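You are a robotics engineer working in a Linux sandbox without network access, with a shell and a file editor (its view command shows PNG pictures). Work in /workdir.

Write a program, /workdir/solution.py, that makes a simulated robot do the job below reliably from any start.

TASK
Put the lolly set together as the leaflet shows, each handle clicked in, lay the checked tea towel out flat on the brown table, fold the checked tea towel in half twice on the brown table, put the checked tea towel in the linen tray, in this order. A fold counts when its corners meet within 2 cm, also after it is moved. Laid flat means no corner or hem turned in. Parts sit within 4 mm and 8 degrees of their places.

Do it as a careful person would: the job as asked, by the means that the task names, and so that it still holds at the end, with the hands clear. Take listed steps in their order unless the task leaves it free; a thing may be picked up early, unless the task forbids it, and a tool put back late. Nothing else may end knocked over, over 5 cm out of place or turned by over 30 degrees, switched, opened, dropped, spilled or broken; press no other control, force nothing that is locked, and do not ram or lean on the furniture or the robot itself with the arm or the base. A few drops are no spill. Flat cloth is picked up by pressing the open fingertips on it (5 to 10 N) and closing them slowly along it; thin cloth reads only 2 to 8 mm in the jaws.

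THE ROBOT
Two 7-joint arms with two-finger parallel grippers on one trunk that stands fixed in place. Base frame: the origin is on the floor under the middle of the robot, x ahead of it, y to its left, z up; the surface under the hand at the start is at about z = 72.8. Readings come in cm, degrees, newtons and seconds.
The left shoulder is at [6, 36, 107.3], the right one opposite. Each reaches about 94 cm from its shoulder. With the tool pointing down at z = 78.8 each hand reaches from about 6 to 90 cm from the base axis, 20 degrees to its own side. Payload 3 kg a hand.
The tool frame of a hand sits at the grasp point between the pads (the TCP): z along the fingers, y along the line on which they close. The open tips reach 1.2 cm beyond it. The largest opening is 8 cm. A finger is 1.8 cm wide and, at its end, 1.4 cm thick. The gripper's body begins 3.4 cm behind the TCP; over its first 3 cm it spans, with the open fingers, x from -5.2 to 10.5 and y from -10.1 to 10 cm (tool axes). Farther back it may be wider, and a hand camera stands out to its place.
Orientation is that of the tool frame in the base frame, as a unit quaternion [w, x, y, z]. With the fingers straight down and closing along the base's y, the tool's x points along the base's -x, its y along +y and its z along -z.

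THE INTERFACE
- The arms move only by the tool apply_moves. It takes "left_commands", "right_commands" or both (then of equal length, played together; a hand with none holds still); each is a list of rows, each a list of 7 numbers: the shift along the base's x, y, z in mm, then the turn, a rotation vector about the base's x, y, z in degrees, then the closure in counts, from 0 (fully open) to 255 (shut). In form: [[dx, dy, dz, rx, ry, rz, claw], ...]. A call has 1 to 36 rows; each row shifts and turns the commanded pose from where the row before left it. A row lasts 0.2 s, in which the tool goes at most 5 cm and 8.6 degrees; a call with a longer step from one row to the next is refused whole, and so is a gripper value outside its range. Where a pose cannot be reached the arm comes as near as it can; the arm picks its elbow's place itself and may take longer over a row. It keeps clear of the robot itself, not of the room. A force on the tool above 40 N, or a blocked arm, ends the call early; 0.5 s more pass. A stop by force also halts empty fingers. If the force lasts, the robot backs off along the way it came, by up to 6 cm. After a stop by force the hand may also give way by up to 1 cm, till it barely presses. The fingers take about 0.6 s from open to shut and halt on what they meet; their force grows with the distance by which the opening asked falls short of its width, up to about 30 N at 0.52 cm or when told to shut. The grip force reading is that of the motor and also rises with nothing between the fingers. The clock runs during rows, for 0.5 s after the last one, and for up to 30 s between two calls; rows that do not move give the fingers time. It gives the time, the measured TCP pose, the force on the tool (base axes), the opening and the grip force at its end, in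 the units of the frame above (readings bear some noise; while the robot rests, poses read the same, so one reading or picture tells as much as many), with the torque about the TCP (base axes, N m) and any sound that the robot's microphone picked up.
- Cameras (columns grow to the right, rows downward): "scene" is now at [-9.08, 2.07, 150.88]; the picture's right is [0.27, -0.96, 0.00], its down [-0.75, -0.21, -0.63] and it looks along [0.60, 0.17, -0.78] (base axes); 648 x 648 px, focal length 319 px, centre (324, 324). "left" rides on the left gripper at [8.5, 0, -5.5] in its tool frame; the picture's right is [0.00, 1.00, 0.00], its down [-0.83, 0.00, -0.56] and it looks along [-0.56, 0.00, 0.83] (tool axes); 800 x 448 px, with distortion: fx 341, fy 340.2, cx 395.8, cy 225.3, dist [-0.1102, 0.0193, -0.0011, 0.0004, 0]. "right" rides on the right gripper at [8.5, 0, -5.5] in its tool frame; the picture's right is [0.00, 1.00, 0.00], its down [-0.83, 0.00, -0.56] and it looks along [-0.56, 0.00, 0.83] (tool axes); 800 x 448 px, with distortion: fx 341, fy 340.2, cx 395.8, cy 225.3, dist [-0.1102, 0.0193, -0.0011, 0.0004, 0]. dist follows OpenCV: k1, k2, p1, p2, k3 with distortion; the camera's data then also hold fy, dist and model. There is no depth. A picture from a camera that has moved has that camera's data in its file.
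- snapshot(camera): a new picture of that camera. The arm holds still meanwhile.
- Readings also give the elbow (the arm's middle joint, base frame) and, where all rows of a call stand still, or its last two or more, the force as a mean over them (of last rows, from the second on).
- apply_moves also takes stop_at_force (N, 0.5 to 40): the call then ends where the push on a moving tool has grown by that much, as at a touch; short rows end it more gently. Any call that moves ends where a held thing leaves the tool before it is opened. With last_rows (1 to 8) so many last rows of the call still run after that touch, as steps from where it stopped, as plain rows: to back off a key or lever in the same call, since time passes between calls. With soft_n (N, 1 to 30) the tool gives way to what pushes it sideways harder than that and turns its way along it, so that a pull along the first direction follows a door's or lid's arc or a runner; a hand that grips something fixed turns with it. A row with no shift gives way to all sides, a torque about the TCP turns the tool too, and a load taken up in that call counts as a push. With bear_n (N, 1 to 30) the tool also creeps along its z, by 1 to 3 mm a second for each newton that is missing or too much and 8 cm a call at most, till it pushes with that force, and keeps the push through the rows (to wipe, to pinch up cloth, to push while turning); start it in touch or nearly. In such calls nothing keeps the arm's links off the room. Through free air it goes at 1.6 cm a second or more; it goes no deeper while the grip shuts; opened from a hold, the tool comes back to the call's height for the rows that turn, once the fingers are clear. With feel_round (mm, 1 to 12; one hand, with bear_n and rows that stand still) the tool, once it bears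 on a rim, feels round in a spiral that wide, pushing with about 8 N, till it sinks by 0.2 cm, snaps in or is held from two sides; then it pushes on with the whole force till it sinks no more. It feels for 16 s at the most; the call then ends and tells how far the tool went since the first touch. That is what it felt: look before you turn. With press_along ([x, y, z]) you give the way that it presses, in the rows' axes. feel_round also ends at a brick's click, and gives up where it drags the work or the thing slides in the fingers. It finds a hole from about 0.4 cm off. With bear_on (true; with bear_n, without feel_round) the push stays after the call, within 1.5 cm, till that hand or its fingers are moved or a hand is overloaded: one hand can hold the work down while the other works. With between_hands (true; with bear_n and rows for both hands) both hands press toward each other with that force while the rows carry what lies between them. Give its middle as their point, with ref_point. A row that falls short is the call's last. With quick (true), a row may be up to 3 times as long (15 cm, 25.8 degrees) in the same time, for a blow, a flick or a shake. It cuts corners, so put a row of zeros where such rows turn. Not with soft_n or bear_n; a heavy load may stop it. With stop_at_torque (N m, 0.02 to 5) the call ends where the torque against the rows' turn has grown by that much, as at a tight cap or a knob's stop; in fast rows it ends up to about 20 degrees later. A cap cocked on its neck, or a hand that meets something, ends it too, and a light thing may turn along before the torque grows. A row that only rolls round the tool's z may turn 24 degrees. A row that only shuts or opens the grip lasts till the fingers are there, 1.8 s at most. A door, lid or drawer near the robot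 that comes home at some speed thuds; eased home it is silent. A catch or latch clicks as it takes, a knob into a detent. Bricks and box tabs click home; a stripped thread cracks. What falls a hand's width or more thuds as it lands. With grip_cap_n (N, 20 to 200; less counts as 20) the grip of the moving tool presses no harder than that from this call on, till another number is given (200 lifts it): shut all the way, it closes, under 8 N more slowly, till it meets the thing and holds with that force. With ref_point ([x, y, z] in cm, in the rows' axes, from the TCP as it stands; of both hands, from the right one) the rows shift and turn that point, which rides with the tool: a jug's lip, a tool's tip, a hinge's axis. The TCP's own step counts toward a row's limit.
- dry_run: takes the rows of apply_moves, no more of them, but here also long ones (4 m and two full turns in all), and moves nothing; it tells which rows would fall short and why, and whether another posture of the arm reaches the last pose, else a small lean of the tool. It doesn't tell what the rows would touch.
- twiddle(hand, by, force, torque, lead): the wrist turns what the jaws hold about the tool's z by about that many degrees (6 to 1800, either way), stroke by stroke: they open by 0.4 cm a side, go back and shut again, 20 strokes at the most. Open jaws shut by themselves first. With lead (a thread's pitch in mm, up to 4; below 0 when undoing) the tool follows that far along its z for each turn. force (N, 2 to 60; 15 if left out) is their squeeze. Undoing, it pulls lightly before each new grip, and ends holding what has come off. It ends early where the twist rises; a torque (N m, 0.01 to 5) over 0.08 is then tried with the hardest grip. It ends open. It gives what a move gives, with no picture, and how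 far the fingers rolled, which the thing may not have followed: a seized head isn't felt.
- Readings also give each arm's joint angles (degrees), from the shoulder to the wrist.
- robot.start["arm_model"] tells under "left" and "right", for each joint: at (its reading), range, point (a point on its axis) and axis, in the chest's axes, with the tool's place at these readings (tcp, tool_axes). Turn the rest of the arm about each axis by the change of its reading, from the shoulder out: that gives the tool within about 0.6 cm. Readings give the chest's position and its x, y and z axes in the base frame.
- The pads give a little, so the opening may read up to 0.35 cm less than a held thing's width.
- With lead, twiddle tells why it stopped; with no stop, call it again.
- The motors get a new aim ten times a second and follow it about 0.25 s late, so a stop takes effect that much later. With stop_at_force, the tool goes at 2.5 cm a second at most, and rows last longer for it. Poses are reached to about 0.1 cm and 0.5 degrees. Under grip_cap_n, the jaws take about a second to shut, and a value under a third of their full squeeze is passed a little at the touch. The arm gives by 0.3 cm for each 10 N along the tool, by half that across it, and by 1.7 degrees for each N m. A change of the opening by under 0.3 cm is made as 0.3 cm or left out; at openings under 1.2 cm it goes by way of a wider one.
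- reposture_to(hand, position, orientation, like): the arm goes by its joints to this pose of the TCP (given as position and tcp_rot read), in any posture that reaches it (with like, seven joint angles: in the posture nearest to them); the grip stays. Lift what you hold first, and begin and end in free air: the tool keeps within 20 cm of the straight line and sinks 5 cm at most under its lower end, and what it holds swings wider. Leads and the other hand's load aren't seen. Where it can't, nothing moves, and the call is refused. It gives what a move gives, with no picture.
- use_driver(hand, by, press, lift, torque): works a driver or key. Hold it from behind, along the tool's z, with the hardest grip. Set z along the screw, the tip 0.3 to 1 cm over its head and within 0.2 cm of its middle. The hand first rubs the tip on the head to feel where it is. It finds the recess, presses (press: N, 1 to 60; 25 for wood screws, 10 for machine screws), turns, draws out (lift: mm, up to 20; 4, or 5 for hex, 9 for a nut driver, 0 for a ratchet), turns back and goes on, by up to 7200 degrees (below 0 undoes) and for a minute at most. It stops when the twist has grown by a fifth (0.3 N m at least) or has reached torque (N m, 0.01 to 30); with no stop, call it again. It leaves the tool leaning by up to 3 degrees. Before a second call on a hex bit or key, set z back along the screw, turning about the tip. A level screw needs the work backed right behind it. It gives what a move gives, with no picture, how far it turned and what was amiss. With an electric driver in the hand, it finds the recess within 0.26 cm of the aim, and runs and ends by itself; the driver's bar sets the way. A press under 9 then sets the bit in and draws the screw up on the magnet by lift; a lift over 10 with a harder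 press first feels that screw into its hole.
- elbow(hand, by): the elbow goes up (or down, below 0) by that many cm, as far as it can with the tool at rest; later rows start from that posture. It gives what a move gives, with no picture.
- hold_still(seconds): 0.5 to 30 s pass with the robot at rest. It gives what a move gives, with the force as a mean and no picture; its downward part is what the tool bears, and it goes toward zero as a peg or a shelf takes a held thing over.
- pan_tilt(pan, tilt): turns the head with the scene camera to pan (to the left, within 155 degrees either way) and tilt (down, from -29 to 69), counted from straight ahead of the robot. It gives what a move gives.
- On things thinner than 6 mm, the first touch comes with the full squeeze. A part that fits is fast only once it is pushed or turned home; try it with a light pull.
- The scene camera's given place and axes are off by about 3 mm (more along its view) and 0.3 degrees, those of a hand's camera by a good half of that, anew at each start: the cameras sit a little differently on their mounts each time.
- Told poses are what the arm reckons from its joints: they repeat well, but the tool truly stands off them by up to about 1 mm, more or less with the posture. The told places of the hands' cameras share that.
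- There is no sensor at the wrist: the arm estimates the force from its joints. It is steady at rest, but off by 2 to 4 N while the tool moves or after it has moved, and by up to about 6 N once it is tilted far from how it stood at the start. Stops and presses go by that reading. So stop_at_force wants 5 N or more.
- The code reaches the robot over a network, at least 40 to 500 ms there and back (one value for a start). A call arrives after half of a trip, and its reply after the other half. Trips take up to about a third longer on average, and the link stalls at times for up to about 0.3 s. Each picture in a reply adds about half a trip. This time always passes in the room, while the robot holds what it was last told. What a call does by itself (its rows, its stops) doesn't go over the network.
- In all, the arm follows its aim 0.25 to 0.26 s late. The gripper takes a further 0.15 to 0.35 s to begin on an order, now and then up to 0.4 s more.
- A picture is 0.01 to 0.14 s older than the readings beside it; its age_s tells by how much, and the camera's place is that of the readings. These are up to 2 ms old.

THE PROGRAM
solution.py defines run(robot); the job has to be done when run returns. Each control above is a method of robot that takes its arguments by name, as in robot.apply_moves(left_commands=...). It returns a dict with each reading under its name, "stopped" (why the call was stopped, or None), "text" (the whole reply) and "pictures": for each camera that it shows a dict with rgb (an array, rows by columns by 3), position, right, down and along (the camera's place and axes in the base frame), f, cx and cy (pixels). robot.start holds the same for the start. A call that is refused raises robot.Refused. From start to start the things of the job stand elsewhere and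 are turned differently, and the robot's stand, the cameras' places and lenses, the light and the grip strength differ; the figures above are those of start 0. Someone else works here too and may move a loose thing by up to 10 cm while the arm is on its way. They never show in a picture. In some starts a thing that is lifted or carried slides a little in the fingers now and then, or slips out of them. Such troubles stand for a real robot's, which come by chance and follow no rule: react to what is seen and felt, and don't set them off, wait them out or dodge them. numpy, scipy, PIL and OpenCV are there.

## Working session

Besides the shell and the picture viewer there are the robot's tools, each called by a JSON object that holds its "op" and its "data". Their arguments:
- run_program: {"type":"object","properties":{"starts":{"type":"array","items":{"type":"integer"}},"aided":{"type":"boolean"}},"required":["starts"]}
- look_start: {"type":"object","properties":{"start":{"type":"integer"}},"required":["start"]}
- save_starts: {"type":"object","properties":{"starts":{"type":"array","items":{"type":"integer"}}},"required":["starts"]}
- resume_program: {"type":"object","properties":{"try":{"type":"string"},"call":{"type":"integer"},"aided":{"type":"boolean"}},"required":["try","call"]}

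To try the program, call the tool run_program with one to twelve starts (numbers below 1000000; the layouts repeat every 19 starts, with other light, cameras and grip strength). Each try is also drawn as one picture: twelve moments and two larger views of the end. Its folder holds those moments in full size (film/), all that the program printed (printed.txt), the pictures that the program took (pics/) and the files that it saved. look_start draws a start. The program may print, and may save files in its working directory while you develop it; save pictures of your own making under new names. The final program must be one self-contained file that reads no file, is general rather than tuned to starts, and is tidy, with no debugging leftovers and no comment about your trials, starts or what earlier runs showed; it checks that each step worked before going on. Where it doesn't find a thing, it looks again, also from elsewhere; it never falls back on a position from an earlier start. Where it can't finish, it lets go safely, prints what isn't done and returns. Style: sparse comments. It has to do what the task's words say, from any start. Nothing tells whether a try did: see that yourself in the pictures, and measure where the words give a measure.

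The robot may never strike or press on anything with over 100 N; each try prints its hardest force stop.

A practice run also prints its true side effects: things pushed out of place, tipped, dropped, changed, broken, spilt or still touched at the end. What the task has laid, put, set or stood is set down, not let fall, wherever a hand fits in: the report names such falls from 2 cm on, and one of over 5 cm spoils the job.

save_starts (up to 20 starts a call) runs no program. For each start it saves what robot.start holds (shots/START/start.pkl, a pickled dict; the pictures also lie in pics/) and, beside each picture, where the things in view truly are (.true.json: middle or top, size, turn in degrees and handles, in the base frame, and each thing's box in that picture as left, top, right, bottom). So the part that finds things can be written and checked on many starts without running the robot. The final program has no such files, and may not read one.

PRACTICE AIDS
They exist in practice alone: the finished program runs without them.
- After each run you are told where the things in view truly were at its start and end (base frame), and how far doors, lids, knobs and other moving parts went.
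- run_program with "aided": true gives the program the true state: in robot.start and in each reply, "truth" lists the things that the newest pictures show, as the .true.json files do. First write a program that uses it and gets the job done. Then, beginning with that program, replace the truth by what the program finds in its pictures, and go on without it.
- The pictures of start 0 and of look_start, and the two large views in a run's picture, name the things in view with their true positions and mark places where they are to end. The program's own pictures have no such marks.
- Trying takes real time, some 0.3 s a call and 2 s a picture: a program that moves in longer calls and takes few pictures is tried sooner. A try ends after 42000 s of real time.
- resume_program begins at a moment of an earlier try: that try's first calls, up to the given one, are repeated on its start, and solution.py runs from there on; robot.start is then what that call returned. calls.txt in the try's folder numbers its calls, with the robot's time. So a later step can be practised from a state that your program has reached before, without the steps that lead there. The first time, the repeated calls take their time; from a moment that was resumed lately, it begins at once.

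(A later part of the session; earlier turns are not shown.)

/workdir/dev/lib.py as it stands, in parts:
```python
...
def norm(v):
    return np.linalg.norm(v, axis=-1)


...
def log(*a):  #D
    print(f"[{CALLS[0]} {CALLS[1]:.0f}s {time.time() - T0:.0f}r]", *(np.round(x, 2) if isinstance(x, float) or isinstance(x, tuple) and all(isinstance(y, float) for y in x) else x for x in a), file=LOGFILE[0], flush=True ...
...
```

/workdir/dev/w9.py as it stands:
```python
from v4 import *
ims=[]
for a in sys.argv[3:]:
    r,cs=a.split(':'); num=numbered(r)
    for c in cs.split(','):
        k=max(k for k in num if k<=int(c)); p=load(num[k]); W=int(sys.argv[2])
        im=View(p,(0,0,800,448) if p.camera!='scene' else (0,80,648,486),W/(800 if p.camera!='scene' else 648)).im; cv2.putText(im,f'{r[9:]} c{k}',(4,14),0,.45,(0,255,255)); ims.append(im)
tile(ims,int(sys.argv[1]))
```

{"op": "resume_program", "data": {"try": "103_start3", "call": 460, "aided": true}}

```text
start 3: the program ran to its end; ended at 1296 s after 101 calls; force stops 0; side effects: du towel is still touched; picture: runs/113_start3/film.png
truly, at the start (base frame, cm): lolly stand middle [63.0, -27.6, 74.4], turned -85.0 degrees; filling funnel middle [51.0, -14.8, 75.0], turned -75.0 degrees; lolly mould middle [49.4, -27.3, 75.9], turned -84.0 degrees; lolly mould middle [51.5, -33.3, 75.9], turned -75.0 degrees; lolly mould middle [51.5, -40.9, 75.9], turned -77.0 degrees; lolly handle middle [61.5, -1.7, 73.9], turned 158.0 degrees; lolly handle middle [60.4, -46.4, 73.9], turned 132.0 degrees; lolly handle middle [71.0, -12.3, 73.9], turned -178.0 degrees; checked tea towel middle [54.2, 15.1, 74.5], its own corners [[47.0, 10.7, 73.2], [54.8, 3.4, 72.3], [64.9, 24.6, 72.3], [46.8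, 21.0, 74.9]], 21% lying open; brown table top [71.8, 11.7, 72.3], turned -79.0 degrees; tray top [53.4, 56.0, 72.9], turned -96.0 degrees; drying block middle [75.9, -26.7, 73.8], turned -79.0 degrees
truly, at the end (base frame, cm): lolly stand middle [63.0, -35.7, 74.4], turned -84.0 degrees; filling funnel middle [66.6, -35.3, 76.6], turned 61.0 degrees; lolly mould middle [60.8, -30.3, 76.7], turned 96.0 degrees; lolly mould middle [61.3, -35.8, 76.7], turned -84.0 degrees; lolly mould middle [61.8, -41.4, 76.7], turned -84.0 degrees; lolly handle middle [60.8, -30.3, 79.6], turned 96.0 degrees; lolly handle middle [61.8, -41.4, 79.6], turned 96.0 degrees; lolly handle middle [61.3, -35.8, 79.6], turned 96.0 degrees; checked tea towel middle [60.1, 10.4, 87.9], its own corners [[76.1, 15.3, 75.8], [41.6, 7.7, 78.9], [43.5, 7.5, 74.6], [78.4, 13.1, 76.0]], 8% lying open; tray top [53.4, 56.0, 72.9], turned -96.0 degrees; lolly set leaflet middle [97.6, -16.6, 85.5], turned -80.0 degrees
```

```bash
cd /workdir/dev; cut -c1-200 ../runs/113_start3/log.txt
```

```text
[5 1096s 2r] SIDES [50.53 35.79 51.62 35.65]
[13 1130s 111r] pinch left right w [5.9 5.9] touch [0.19 0.19] lean [(0, 0), (12, 0)] [0.24, 0.26]
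[16 1130s 117r] PINCHED 0 5.9 far [23.28 23.36] near [23.73 23.41] z [-0.02  0.38 -0.02 -0.02] [0.24, 0.26] [ 1.2 -1.6 -1.1] [ 0.1  3.8 -2.3]
[20 1139s 161r] SIDES [46.76 35.74 47.54 35.54]
[28 1164s 261r] pinch left right w [5.9 5.9] touch [0.21 0.18] lean [(0, 0), (12, 0)] [0.26, 0.26]
[31 1164s 269r] PINCHED 0.35 5.9 far [22.99 23.5 ] near [21.77 24.33] z [-0.02  0.38 -0.02 -0.02] [0.26, 0.26] [ 0.4 -0.3 -1.3] [-0.1  2.1 -1.2]
[35 1181s 356r] SIDES [46.33 35.81 45.89 35.58]
[43 1210s 465r] pinch left right w [5.9 5.9] touch [0.22 0.32] lean [(0, 0), (0, 0)] [0.31, 0.27]
[46 1210s 470r] PINCHED -0.35 5.9 far [23.74 22.61] near [22.08 20.61] z [-0.02  0.38 -0.02 -0.02] [0.31, 0.27] [ 0.6 -0.9 -0.9] [ 1.2  2.1 -0.4]
[50 1219s 494r] SIDES [46.32 35.61 42.87 35.56]
[57 1238s 549r]    SPIKE stopped in row 14 (right hand): the held thing left the tool; the commanded pose
[59 1241s 559r] pinch left right w [5.9 5.9] touch [0.21 0.18] lean [(0, 0), (0, 0)] [0.26, 0.26]
[62 1241s 565r] PINCHED 0.7 5.9 far [21.37 23.72] near [18.41 22.31] z [-0.02  0.38 -0.02 -0.02] [0.26, 0.26] [ 0.5 -1.3 -0.2] [ 1.8  1.6 -1.5]
[66 1251s 601r] SIDES [44.96 35.7  40.39 35.68]
[74 1276s 686r] pinch left right w [5.9 5.9] touch [0.21 0.19] lean [(0, 0), (0, 0)] [0.27, 0.24]
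[77 1276s 692r] PINCHED 0.5 5.9 far [22.21 23.16] near [19.73 20.83] z [-0.02  0.38 -0.02 -0.02] [0.27, 0.24] [ 0.9 -0.1 -0.8] [0.4 1.4 0.1]
[81 1279s 706r] LIFT 6 far [22.77 23.25] near [20.75 21.6 ] z [-0.02  0.38 -0.02 -0.02] [0.27, 0.24] [ 1.1 -0.5 -1.5] [ 1.7  1.5 -0.1]
[85 1283s 720r] LIFT 14 far [21.49 21.18] near [19.74 22.76] z [-0.02  0.38 -0.02 -0.02] [0.27, 0.24] [ 0.5 -0.5 -1.5] [ 0.6  1.  -1.7]
[89 1287s 739r] LIFT 27.5 far [24.12 24.14] near [21.68 25.77] z [3.48 3.68 2.18 6.38] [0.27, 0.24] [ 1.4 -0.2 -2.1] [ 2.   0.6 -1.6]
[93 1289s 752r] TAUT 0.3 far [24.03 24.12] near [21.66 25.82] z [3.48 3.58 2.08 6.28] [0.27, 0.24] [ 0.4  0.  -1.2] [ 2.1  0.7 -1.3]
[97 1292s 763r] TAUT 0.6 far [23.89 24.14] near [21.69 25.78] z [3.58 3.48 2.08 6.18] [0.27, 0.24] [-2.9 -1.4 -0.7] [ 4.5  1.1 -0.3]
[101 1295s 775r] TAUT -1.0 far [24.16 24.14] near [21.48 25.63] z [3.48 3.68 2.28 6.58] [0.27, 0.24] [-0.1 -1.9 -1.9] [ 0.9 -1.2  0.5]
```

```bash
cd /workdir; cat > dev/t10.py <<'E'
import re,glob,sys,numpy as np
np.set_printoptions(precision=1,suppress=True,linewidth=200)
P=lambda s,n:np.array([[float(v) for v in t.split(',')] for t in re.findall(r'(?<![\(\d,.-])'+','.join([r'-?\d+\.\d']*n)+r'(?![,\d\)])',s)])
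for f in sorted(glob.glob('/workdir/runs/*_start*/log.txt')):
    if int(f[14:17])<int(sys.argv[1]): continue
    b=d=s=None; lean=''
    for l in open(f):
        if '] under' in l: lean=l.split('under')[1][:6]
        if '] below' in l: b=P(l.split('|')[-1],3)
        if '] down ' in l: d=P(l,3)
        if 'PACKET' in l and b is not None and d is not None and len(b)==4:
            p=P(l.split('|')[-1],3)
            if len(p)<4: continue
            o=np.argsort(b[:,2]); pairs=np.array([np.linalg.norm(p[i]-p[j]) for i,j in((0,3),(1,2),(0,1),(2,3))])
            if b[o[3],2]>3: print(f[14:-8].replace('_start','/'),'fold2',lean,'slide',(p-b)[o[:2]].mean(0)[:2],'fall',(p-d)[o[2:]].mean(0),'top-bottom',p[o[2:]].mean(0)-p[o[:2]].mean(0),pairs,l.split('PACKET')[1].split('|')[0])
            else: print(f[14:-8].replace('_start','/'),'   tray',lean,pairs,l.split('PACKET')[1].split('|')[0])
E
python3 dev/t10.py 60; grep -l "FOLD2" runs/*/log.txt | tr '\n' ' '; for f in $(grep -l "FOLD2" runs/*/log.txt); do grep -h "FOLD2" $f | head -1| cut -c1-130; done
```

```text
099/12 fold2  40 40 slide [-0.4  0.1] fall [-1.7 -0.2 -3.5] top-bottom [ 0.8 -0.4  0.2] [0.4 1.5 0.4 1.4]  [18.53 19.26] 26.3 
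099/13 fold2  40 40 slide [-0.3 -0.1] fall [-2.   0.3 -3.8] top-bottom [0.7 0.8 0.4] [2.4 3.2 0.4 2.6]  [18.85 18.89] 27.6 
099/13    tray  40 40 [ 2.3 20.5  0.4 18.7]  [16.57 17.76] 27.8 
099/14 fold2  40 40 slide [-0. -0.] fall [-0.4 -0.  -1.3] top-bottom [10.3  7.4  1.7] [31.2 11.7 24.2  2. ]  [23.67 18.99] 27.7 
111/22 fold2  40 40 slide [-0.7 -0.2] fall [-1.2 -0.1 -2.5] top-bottom [1.2 1.1 1.1] [2.5 1.8 3.  2.1]  [19.74 18.88] 26.4 
111/31 fold2  40 40 slide [-0.1  0. ] fall [-1.7 -0.4 -3.4] top-bottom [ 0.4 -0.6  0.7] [0.5 1.4 1.  1.4]  [18.84 19.03] 26.4 
111/31    tray  40 40 [0.5 1.6 1.1 1. ]  [17.19 16.92] 26.6 
111/34 fold2  35 29 slide [-0.7 -0.1] fall [-1.9 -0.2 -3.3] top-bottom [ 1.4 -0.4  0.5] [0.4 0.9 1.7 1.3]  [18.8  18.94] 27.0 
runs/074_start13/log.txt runs/079_start13/log.txt runs/083_start13/log.txt runs/084_start13/log.txt runs/085_start13/log.txt runs/099_start12/log.txt runs/099_start13/log.txt runs/111_start31/log.txt runs/111_start34/log.txt [65 1176s 414r] FOLD2 -5.2,11.9,-0.0 -6.9,11.8,-0.0 -10.8,9.5,0.3 -6.7,11.3,-0.0 max 6.1 [2.81, 2.78]
[55 1234s 223r] FOLD2 5.6,14.7,-0.0 4.0,14.5,-0.0 6.0,14.3,0.3 4.8,13.8,0.3 max 2.0 [1.59, 1.61]
[60 1248s 210r] FOLD2 2.0,12.7,-0.0 2.6,13.0,0.5 2.2,12.6,0.7 1.8,12.1,0.2 max 1.3 [1.59, 1.59]
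[71 1265s 274r] FOLD2 -1.1,12.9,-0.0 -1.8,12.0,0.6 -2.3,11.6,0.7 -1.3,12.3,0.1 max 1.9 [0.0, 0.0]
[71 1263s 290r] FOLD2 -1.8,12.9,-0.7 -1.6,12.9,0.3 -2.0,12.5,0.4 -2.4,12.0,-0.0 max 1.3 [0.0, 0.0]
[501 1262s 2135r] FOLD2 -24.9,-8.8,0.4 -25.2,-8.8,0.2 -26.1,-7.7,0.2 -24.9,-8.3,0.4 max 1.7 [0.0, 0.0]
[495 1154s 2075r] FOLD2 -23.7,5.4,-0.4 -23.2,5.3,-0.7 -23.7,2.3,-0.6 -22.0,3.9,0.9 max 3.1 [0.0, 0.0]
[543 1259s 2788r] FOLD2 -24.0,-9.8,1.0 -23.8,-9.7,-0.5 -24.7,-8.6,-0.2 -24.0,-9.5,0.7 max 1.7 [0.0, 0.0]
[577 1493s 3259r] FOLD2 -29.3,-15.0,-1.0 -28.1,-15.6,0.7 -28.5,-14.9,0.6 -29.5,-14.7,-0.8 max 2.3 [0.0, 0.0]
```

```bash
cd /workdir/dev; python3 w9.py 3 600 111_start34:556,559,561 111_start31:522,526,529 111_start31:573,574 111_start22:489
```

```text
(no output)
```

View /workdir/dev/a.png

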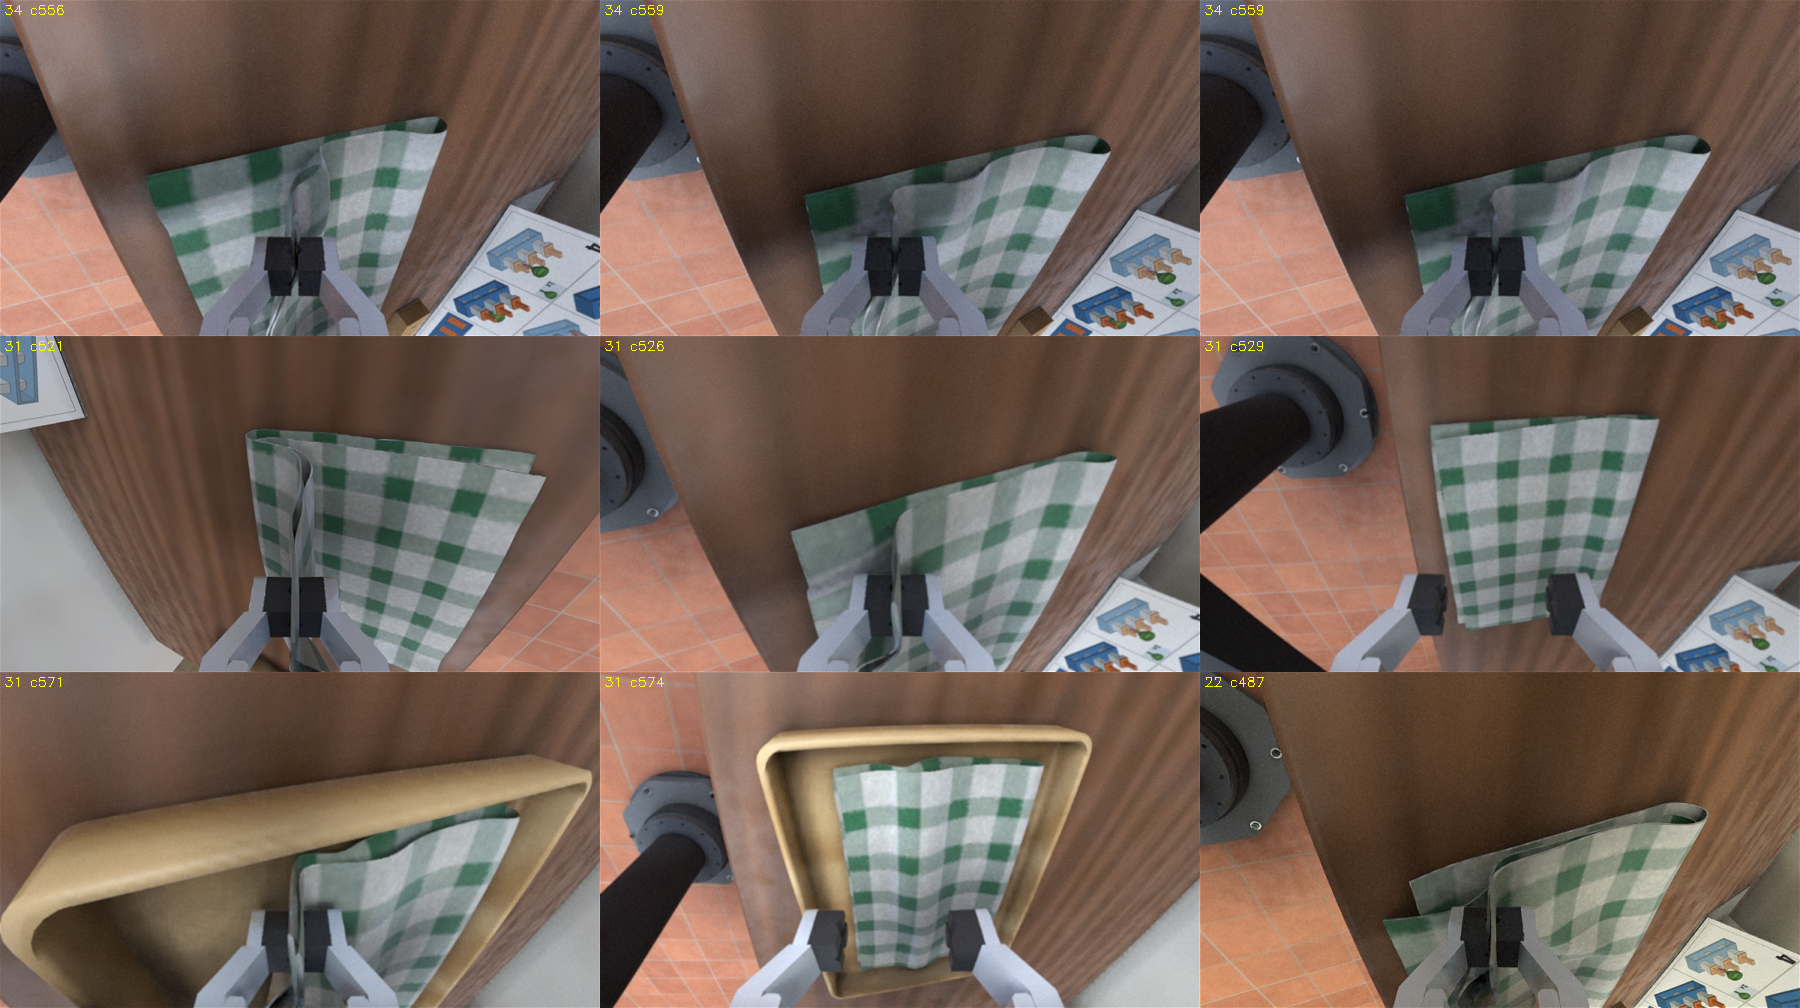

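```bash
cd /workdir; for s in 17 22 24 25 31 32 33 34 48 49; do echo -n "$s: "; sed -n '/ASSEMBLED/,$p' runs/111_start$s/log.txt | grep -E "SHEET|FLAWS|IRON|TROUBLE|FOLD1|MISSED" | sed -E 's/^\[([0-9]+)[^]]*\] //; s/SHEET ([0-9.]+).*/S\1/; s/FLAWS //; s/IRON /I/; s/TROUBLE (.{0,22}).*/T(\1)/; s/FOLD1.*/F1/; s/([0-9]\.[0-9])[0-9]([] ])/\1\2/g; s/ +/ /g' | tr '\n' ' '; echo; done; grep -n "def brush" -A32 old/33_flat_106.py
```

```text
17: S0.91 [2.0 2.7 5.5 5.5] I1 MISSED S0.91 [3.4 3.4 5.3 5.3] I1 T(the towel is not in th) T(a corner of the towel ) 
22: T(the left camera cannot) S0.71 [0.8 1.4 2.3 2.3] I1 S1.00 [0.2 0.6 0.5 0.1] F1 T(the second fold is ask) T(the left camera cannot) T(the right camera canno) 
24: S0.93 [0.9 1.4 3.1 3.1] I1 S0.98 [0.1 0.4 0.2 0.2] F1 T(a hand did not get to ) S0.79 [1.4 1.4 1.4 1.4] I1 S0.98 [0.0 0.5 0.2 0.4] 
25: S0.91 [1.4 1.4 1.4 1.4 ] I1 S0.97 [1.4 1.4 1.4 1.4] I-1 S0.96 [1.4 1.4 1.4 1.4] I1 S0.96 [1.4 1.4 1.4 1.4] I-1 S0.95 [1.4 1.4 1.4 1.4] I1 S0.96 [1.4 1.4 1.4 1.4] I-1 S0.96 [1.3 1.4 1.4 1.3] T(the towel does not com) S0.92 [1.4 1.4 2.1 2.1] I1 S0.97 [1.4 1.4 1.4 1.4] I-1 S0.96 [1.4 1.4 1.4 1.4] I1 
31: S0.96 [0.2 1.4 2.4 2.4] I1 MISSED S1.00 [0.4 1.3 1.3 0.3] I-1 S1.02 [0.4 0.4 0.4 0.4] F1 
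32: T(a corner of the towel ) S0.78 [1.5 1.4 2.0 2.0] I1 S0.99 [1.3 0.5 0.5 0.9] I-1 S0.99 [1.4 0.2 0.2 0.7] I-1 S0.99 [1.4 0.2 1.4 0.6] I1 S1.00 [1.2 0.2 0.8 0.7] I-1 S0.98 [1.3 0.6 0.6 0.7] I-1 S0.97 [1.5 0.5 2.5 2.5] T(the towel does not com) 
33: S0.79 [ 2.0 2.0 12.3 12.3 ] I1 S0.96 [1.0 1.1 1.1 0.8] I-1 S0.99 [0.5 0.7 1.0 1.0] I1 S0.99 [0.7 0.5 0.8 0.7] F1 T(the first fold is aske) S0.91 [1.4 0.5 2.0 2.0] I-1 S0.97 [0.9 0.1 0.5 2.4] I1 
34: T(a corner of the towel ) S0.98 [1.2 0.0 2.0 2.0] I1 S1.00 [0.5 0.6 0.5 0.5] F1 T(a hand did not get to ) T(a corner of the towel ) T(a corner of the towel ) 
48: S0.94 [1.5 1.4 1.8 1.8] I1 S0.98 [1.4 1.4 1.4 1.4] I-1 S0.89 [ 1.4 1.4 10.7 10.7] I1 S0.86 [7.1 7.1 6.2 6.2] I-1 S0.88 [1.9 1.5 4.0 4.0] I1 S0.93 [1.4 1.0 3.5 3.5] I1 S0.95 [0.5 0.1 2.9 2.9] T(the towel does not com) 
49: S0.97 [0.3 0.5 1.7 1.7] I1 S1.00 [0.5 1.4 1.4 0.2] I-1 S0.99 [0.7 1.4 1.4 0.4] I1 MISSED S0.99 [0.0 2.2 0.4 0.3] I-1 S0.98 [2.8 2.8 0.2 1.3] I-1 S0.98 [1.4 1.4 1.4 1.4] I1 MISSED S0.99 [0.9 2.3 0.2 0.9] T(the towel does not com) S0.97 [1.1 1.8 1.2 1.2] I-1 S0.99 [0.1 1.4 1.4 0.2] I1 S0.95 [1.0 1.4 1.4 0.8] I-1 
80:    def brush(self):
81-        """Pins the towel with one hand and runs the other's fingertips lightly along each stroke."""
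82-        rig, cloth = self.rig, Hull([*(self.corners - 9 * Z), *(self.corners + 9 * Z)])
83-        for start, end in self.strokes:
84-            options, wipes = [], {hand: self.presses(hand, start, frame(end - start)) for hand in HANDS}
85-            for turn, length in itertools.product((0, 20, -20, 40, -40), (22, 28)):
86-                spot = start + length * rot(Z, turn) @ unit(start - end)
87-                for hand in HANDS if cloth.distance(spot) < -2 and min([o[0] for o in options], default=9) > 1 + abs(turn) / 20 else ():
88-                    cost, plan = self.together({hand: wipes[hand], OTHER[hand]: self.presses(OTHER[hand], spot)})
89-                    options.append((cost + abs(turn) / 20, plan, hand))
90-            _, plan, hand = min(options, key=lambda option: option[0], default=[None] * 3)
91-            log("WIPE", hand, apply(inverse(self.site), end)[:2], np.array([o[0] for o in options]), plan and [round(angle_between(s.tool[:3, 2], -Z)) for s in plan.values()])  #D
92-            with contextlib.suppress(Failure):
93-                self.touch(plan, [0.0, 0.0])
94-                self.pin([OTHER[hand]])
95-                tool = shifted(rig.pose(hand), 0.08 * Z)
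96-                rig.move(hand, [tool, tool, shifted(tool, end - start)], speed=0.7)
97-                log("   wiped", round(tool[2, 3] - plan[hand].tool[2, 3], 2), rig.force(OTHER[hand]))  #D
98-                self.lift_off()
99-
100-    def turn_over(self):
101-        """Lifts the towel by two ridges along its far hem and lays it down again from behind."""
102-        far, halves = midway(*self.corners[:2]), sides_of(self.corners)[0] / 2 - [3, 5, 7]
103-        grips = {half: {h: (apply(far, [-7, SIDE[h] * half, 0]), -SIDE[h] * far[:3, 1], 5.5) for h in HANDS} for half in halves}
104-        half = min(halves, key=lambda half: self.pinch_plan(grips[half])[0] - half / 2)
105-        log("FLIP", half)  #D
106-        if not self.pinch_sides(grips[half]):
107-            return
108-        for stops in ((-2, 12), (-12, 33), (18, 35), (22, 31)), ((14, 25), (self.near + 10, 5), (self.near + 5, 0.6)):
109-            self.carry({h: [(self.at(ahead, SIDE[h] * (half - 0.2), height), self.way(0, -SIDE[h])) for ahead, height in stops]
110-                        for h in HANDS}, speed=2.5, smooth=3, settle=7)
111-        self.release(HANDS, 3.0)
112-
```

```bash
cd /workdir; sed -n 1,79p old/33_flat_106.py | grep -v "#D"; for s in runs/106_start*; do echo -n "${s#*start}: "; sed -n '/ASSEMBLED/,$p' $s/log.txt | grep -E "SHEET|WIPE|FLIP|TROUBLE|measured" | sed -E 's/^\[([0-9]+)[^]]*\] //; s/SHEET ([0-9.]+).*/S\1/; s/WIPE [a-z]+ (\[[^]]*\]).*/W/; s/measured.*lacks (\[[^]]*\]).*/\1/; s/FLIP.*/FLIP/; s/TROUBLE (.{0,12}).*/T(\1)/; s/([0-9]\.[0-9])[0-9]([] ])/\1\2/g; s/ +/ /g' | tr '\n' ' ' | cut -c1-220; echo; done
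```

```text
class Flattening(Towel):
    """Lets big folds fall open over the rim, wipes small ones open, and turns the towel over to get at those underneath."""

    ROLL_ROOM = 20

    def flatten(self):
        self.inspect()
        for step, cure in enumerate((self.iron, self.brush, self.iron, self.brush, self.turn_over, self.iron, self.brush, self.iron)):
            if not self.strokes and self.slack < 0.7 + 0.12 * step:
                return self.corners
            if self.strokes or cure == self.iron:
                cure()
                self.inspect()
        if self.lacks.max() > 1.6 or self.share < 0.93:
            raise Failure("the towel does not come to lie flat")
        return self.corners

    def inspect(self):
        """Notes where the corners should be, how much each lacks of its tip, how slack the hems lie and which strokes they need."""
        outline = self.overview()
        pose, length, width = outline.sheet()
        corners, rim = apply(pose, np.sign(CORNERS) * [width / 2, length / 2, 0]), cKDTree(outline.points)
        inwards = inwards_of(corners)
        ends = outline.points[np.argmin(outline.points @ inwards.T, axis=0)]
        self.corners = np.array([outline.square(*corner) for corner in zip(ends, inwards)])
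        self.lacks, self.share, self.slack = ((ends - self.corners) * inwards).sum(1), outline.area / (LONG * SHORT), np.inf
        if self.share < 0.6 or gap(pose, self.site)[1] > 30:
            raise Failure("the towel has not opened out")
        if self.share > 0.85:
            with contextlib.suppress(Failure):
                self.corners, self.lacks = self.measure(self.corners)
                self.slack = np.abs(sides_of(self.corners) - [LONG, SHORT] * 2).max()
        self.strokes = [(corner + (2 * lack + 4) * inward, corner - 1.5 * inward)
                        for corner, inward, lack in zip(self.corners, inwards, self.lacks) if lack > 0.7]
        for first, last in zip(ends, np.roll(ends, -1, 0)):
            hem, inward = np.linspace(first, last, 20)[2:-2], unit(np.cross(last - first, Z))
            dents, nearest = rim.query(hem)
            dents *= ~outline.covers(hem) & outline.sure[nearest]
            if dents.max() > 1.8:
                self.strokes.append((hem[dents.argmax()] + (2 * dents.max() + 4) * inward, hem[dents.argmax()] - 2 * inward))

    def presses(self, hand, spot, *motions):
        """Stances for pressing the shut fingers on a spot."""
        found = [stance for turn in (0, 45, 90, 135) for stance in self.stances(hand, spot, heading(turn), 0.0, *motions)[:3]]
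        return sorted(found, key=lambda stance: stance.cost)

    def iron(self):
        """Hangs the towel from a ridge along its far hem, draws it over the rim onto the site and spreads the ridge out again."""
        rig, back = self.rig, -self.way(1, 0)
        if not self.pinch_sides(self.far_grips(self.corners), -midway(*self.corners[:2])[:3, 0]):
            return
        end, half = self.near + SHORT - 5.8 - RIDGE / 2, LONG / 2 - NIP
        self.carry(self.ridge(half - 0.3, (0, 16), (self.edge + 6, 33), (self.edge - 3, 35)), speed=2.5, smooth=3, settle=7)
        self.carry(self.ridge(half - 0.3, (self.edge - 3, 22), (self.edge + 14, 10), (end, 5)), speed=2.0, smooth=3)
        _, plan = self.together({h: [s for s in self.stances(h, self.at(end, SIDE[h] * half), self.way(0, -SIDE[h]), 0.0, frame(-3.7 * back))
                                     if s.turn == self.held[h]] for h in HANDS})
        if not plan:
            self.carry(self.ridge(half, (end, 0.6)))
            self.release(HANDS)
            return
        rig.move_both({h: shifted(heeled(s.tool, back), 1.5 * Z) for h, s in plan.items()}, speed=1.0, turn=5.0)
        for hand in HANDS:
            rig.probe(hand, shifted(rig.pose(hand), -2.1 * Z), 0.16, 6)
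        self.held.clear()
        self.work_on_cloth(HANDS, RIDGE + 1.5, back)
        rig.move_both({h: shifted(rig.pose(h), 0.4 * self.way(0, SIDE[h])) for h in HANDS}, speed=0.2, settle=2)
        self.lift_off()

    def ridge(self, half, *stops):
        return {h: [(self.at(ahead, SIDE[h] * half, height), self.way(0, -SIDE[h])) for ahead, height in stops] for h in HANDS}

    def pin(self, hands):
        self.rig.move_both({hand: shifted(self.rig.pose(hand), -0.25 * Z) for hand in hands}, settle=2)

1: S0.90 [-0.1 0.5 0.5 0.0] S0.90 [ 0.1 -0.0 0.7 0.2] W S0.90 [ 0.1 -0.0 0.4 0.2] S0.85 [-0.2 -1.5 0.4 0.3] S0.73 W W S0.72 S0.69 T(the towel do) S0.95 [ 0.0 0.6 -1.7 1.1] S0.99 [-0.1 0.4 -0.5 0.8] W S0.99 [-0.0 0.4 -0.3 0.

17: 
18: S0.74 S0.42 T(the towel ha) S0.97 [ 0.3 0.4 -1.2 -0.3] S0.94 [ 0.4 -0.4 0.4 -0.0] S0.83 W W S0.84 FLIP S0.61 S0.65 WIPE None [-7.4 13.4 ] [] None S0.65 S0.68 T(the towel do) 

19: S0.81 S0.88 [-1.8 -1.4 0.2 0.2 ] T(the towel is) S0.86 [ 0.3 0.2 -0.1 -0.0] S0.99 [ 0.0 -0.2 0.3 0.4] S0.98 [0.3 0.5 0.5 0.4 ] S0.93 [ 0.0 -0.0 0.3 0.3] S0.83 T(the towel do) 

2: S0.87 S0.91 [ 0.7 -0.0 -0.1 0.2] W S0.93 [ 0.0 -0.3 -0.0 0.3] S0.77 W S0.77 FLIP S0.29 T(the towel ha) T(the towel is) 

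28: S0.98 [ 0.3 0.6 -0.0 0.0] S0.97 [ 0.1 -0.2 0.2 -0.0] W S0.97 [ 0.1 -0.1 0.2 -0.0] S0.96 [-0.8 0.7 0.3 0.1] W S0.96 [-0.7 0.5 0.3 0. ] S0.95 [ 0.1 1.4 0.2 -0.0] W S0.94 [ 0.2 -1.2 0.3 0.1] S0.89 [ 0.0 -0.4 0.3 0.1] T(the 

29: T(a corner of ) S0.95 S0.98 W S0.96 S0.95 W S0.95 FLIP T(the hands ca) 

30: S0.82 S0.89 [-0.7 -0.0 0.1 0.5] T(the towel is) T(a corner of ) 

35: S0.77 S0.74 W W W S0.76 S0.79 W W W W S0.77 FLIP S0.54 T(the towel ha) S0.94 [ 0.4 0.2 -0.4 1.8] S0.87 [-0.7 0.6 0.5 0.7] W S0.87 [-0.7 0.7 0.4 0.4] S0.73 W W W 

4: S0.91 S0.87 S0.74 S0.72 W S0.72 S0.60 T(the towel ha) S0.98 [ 0.4 -0.0 -0.8 0.6] S0.96 [ 0.3 -0.0 0.1 0.3] S0.92 [-0.7 -0.3 0.1 0.4] S0.77 W S0.77 S0.65 T(the towel do) 

7: S0.95 [ 2.0 0.5 -1.1 -0.3] S0.90 [ 1.0 -0.1 0.3 0.1] W S0.90 [-0.4 -0.0 0.2 -0.0] S0.79 W W S0.79 FLIP S0.55 T(the towel ha) 

8: S0.87 [ 0.2 -0.0 -0.0 -0.0] S0.85 W W W S0.85 S0.81 W W W S0.83 FLIP S0.56 T(the towel ha) T(a hand did n) 
```

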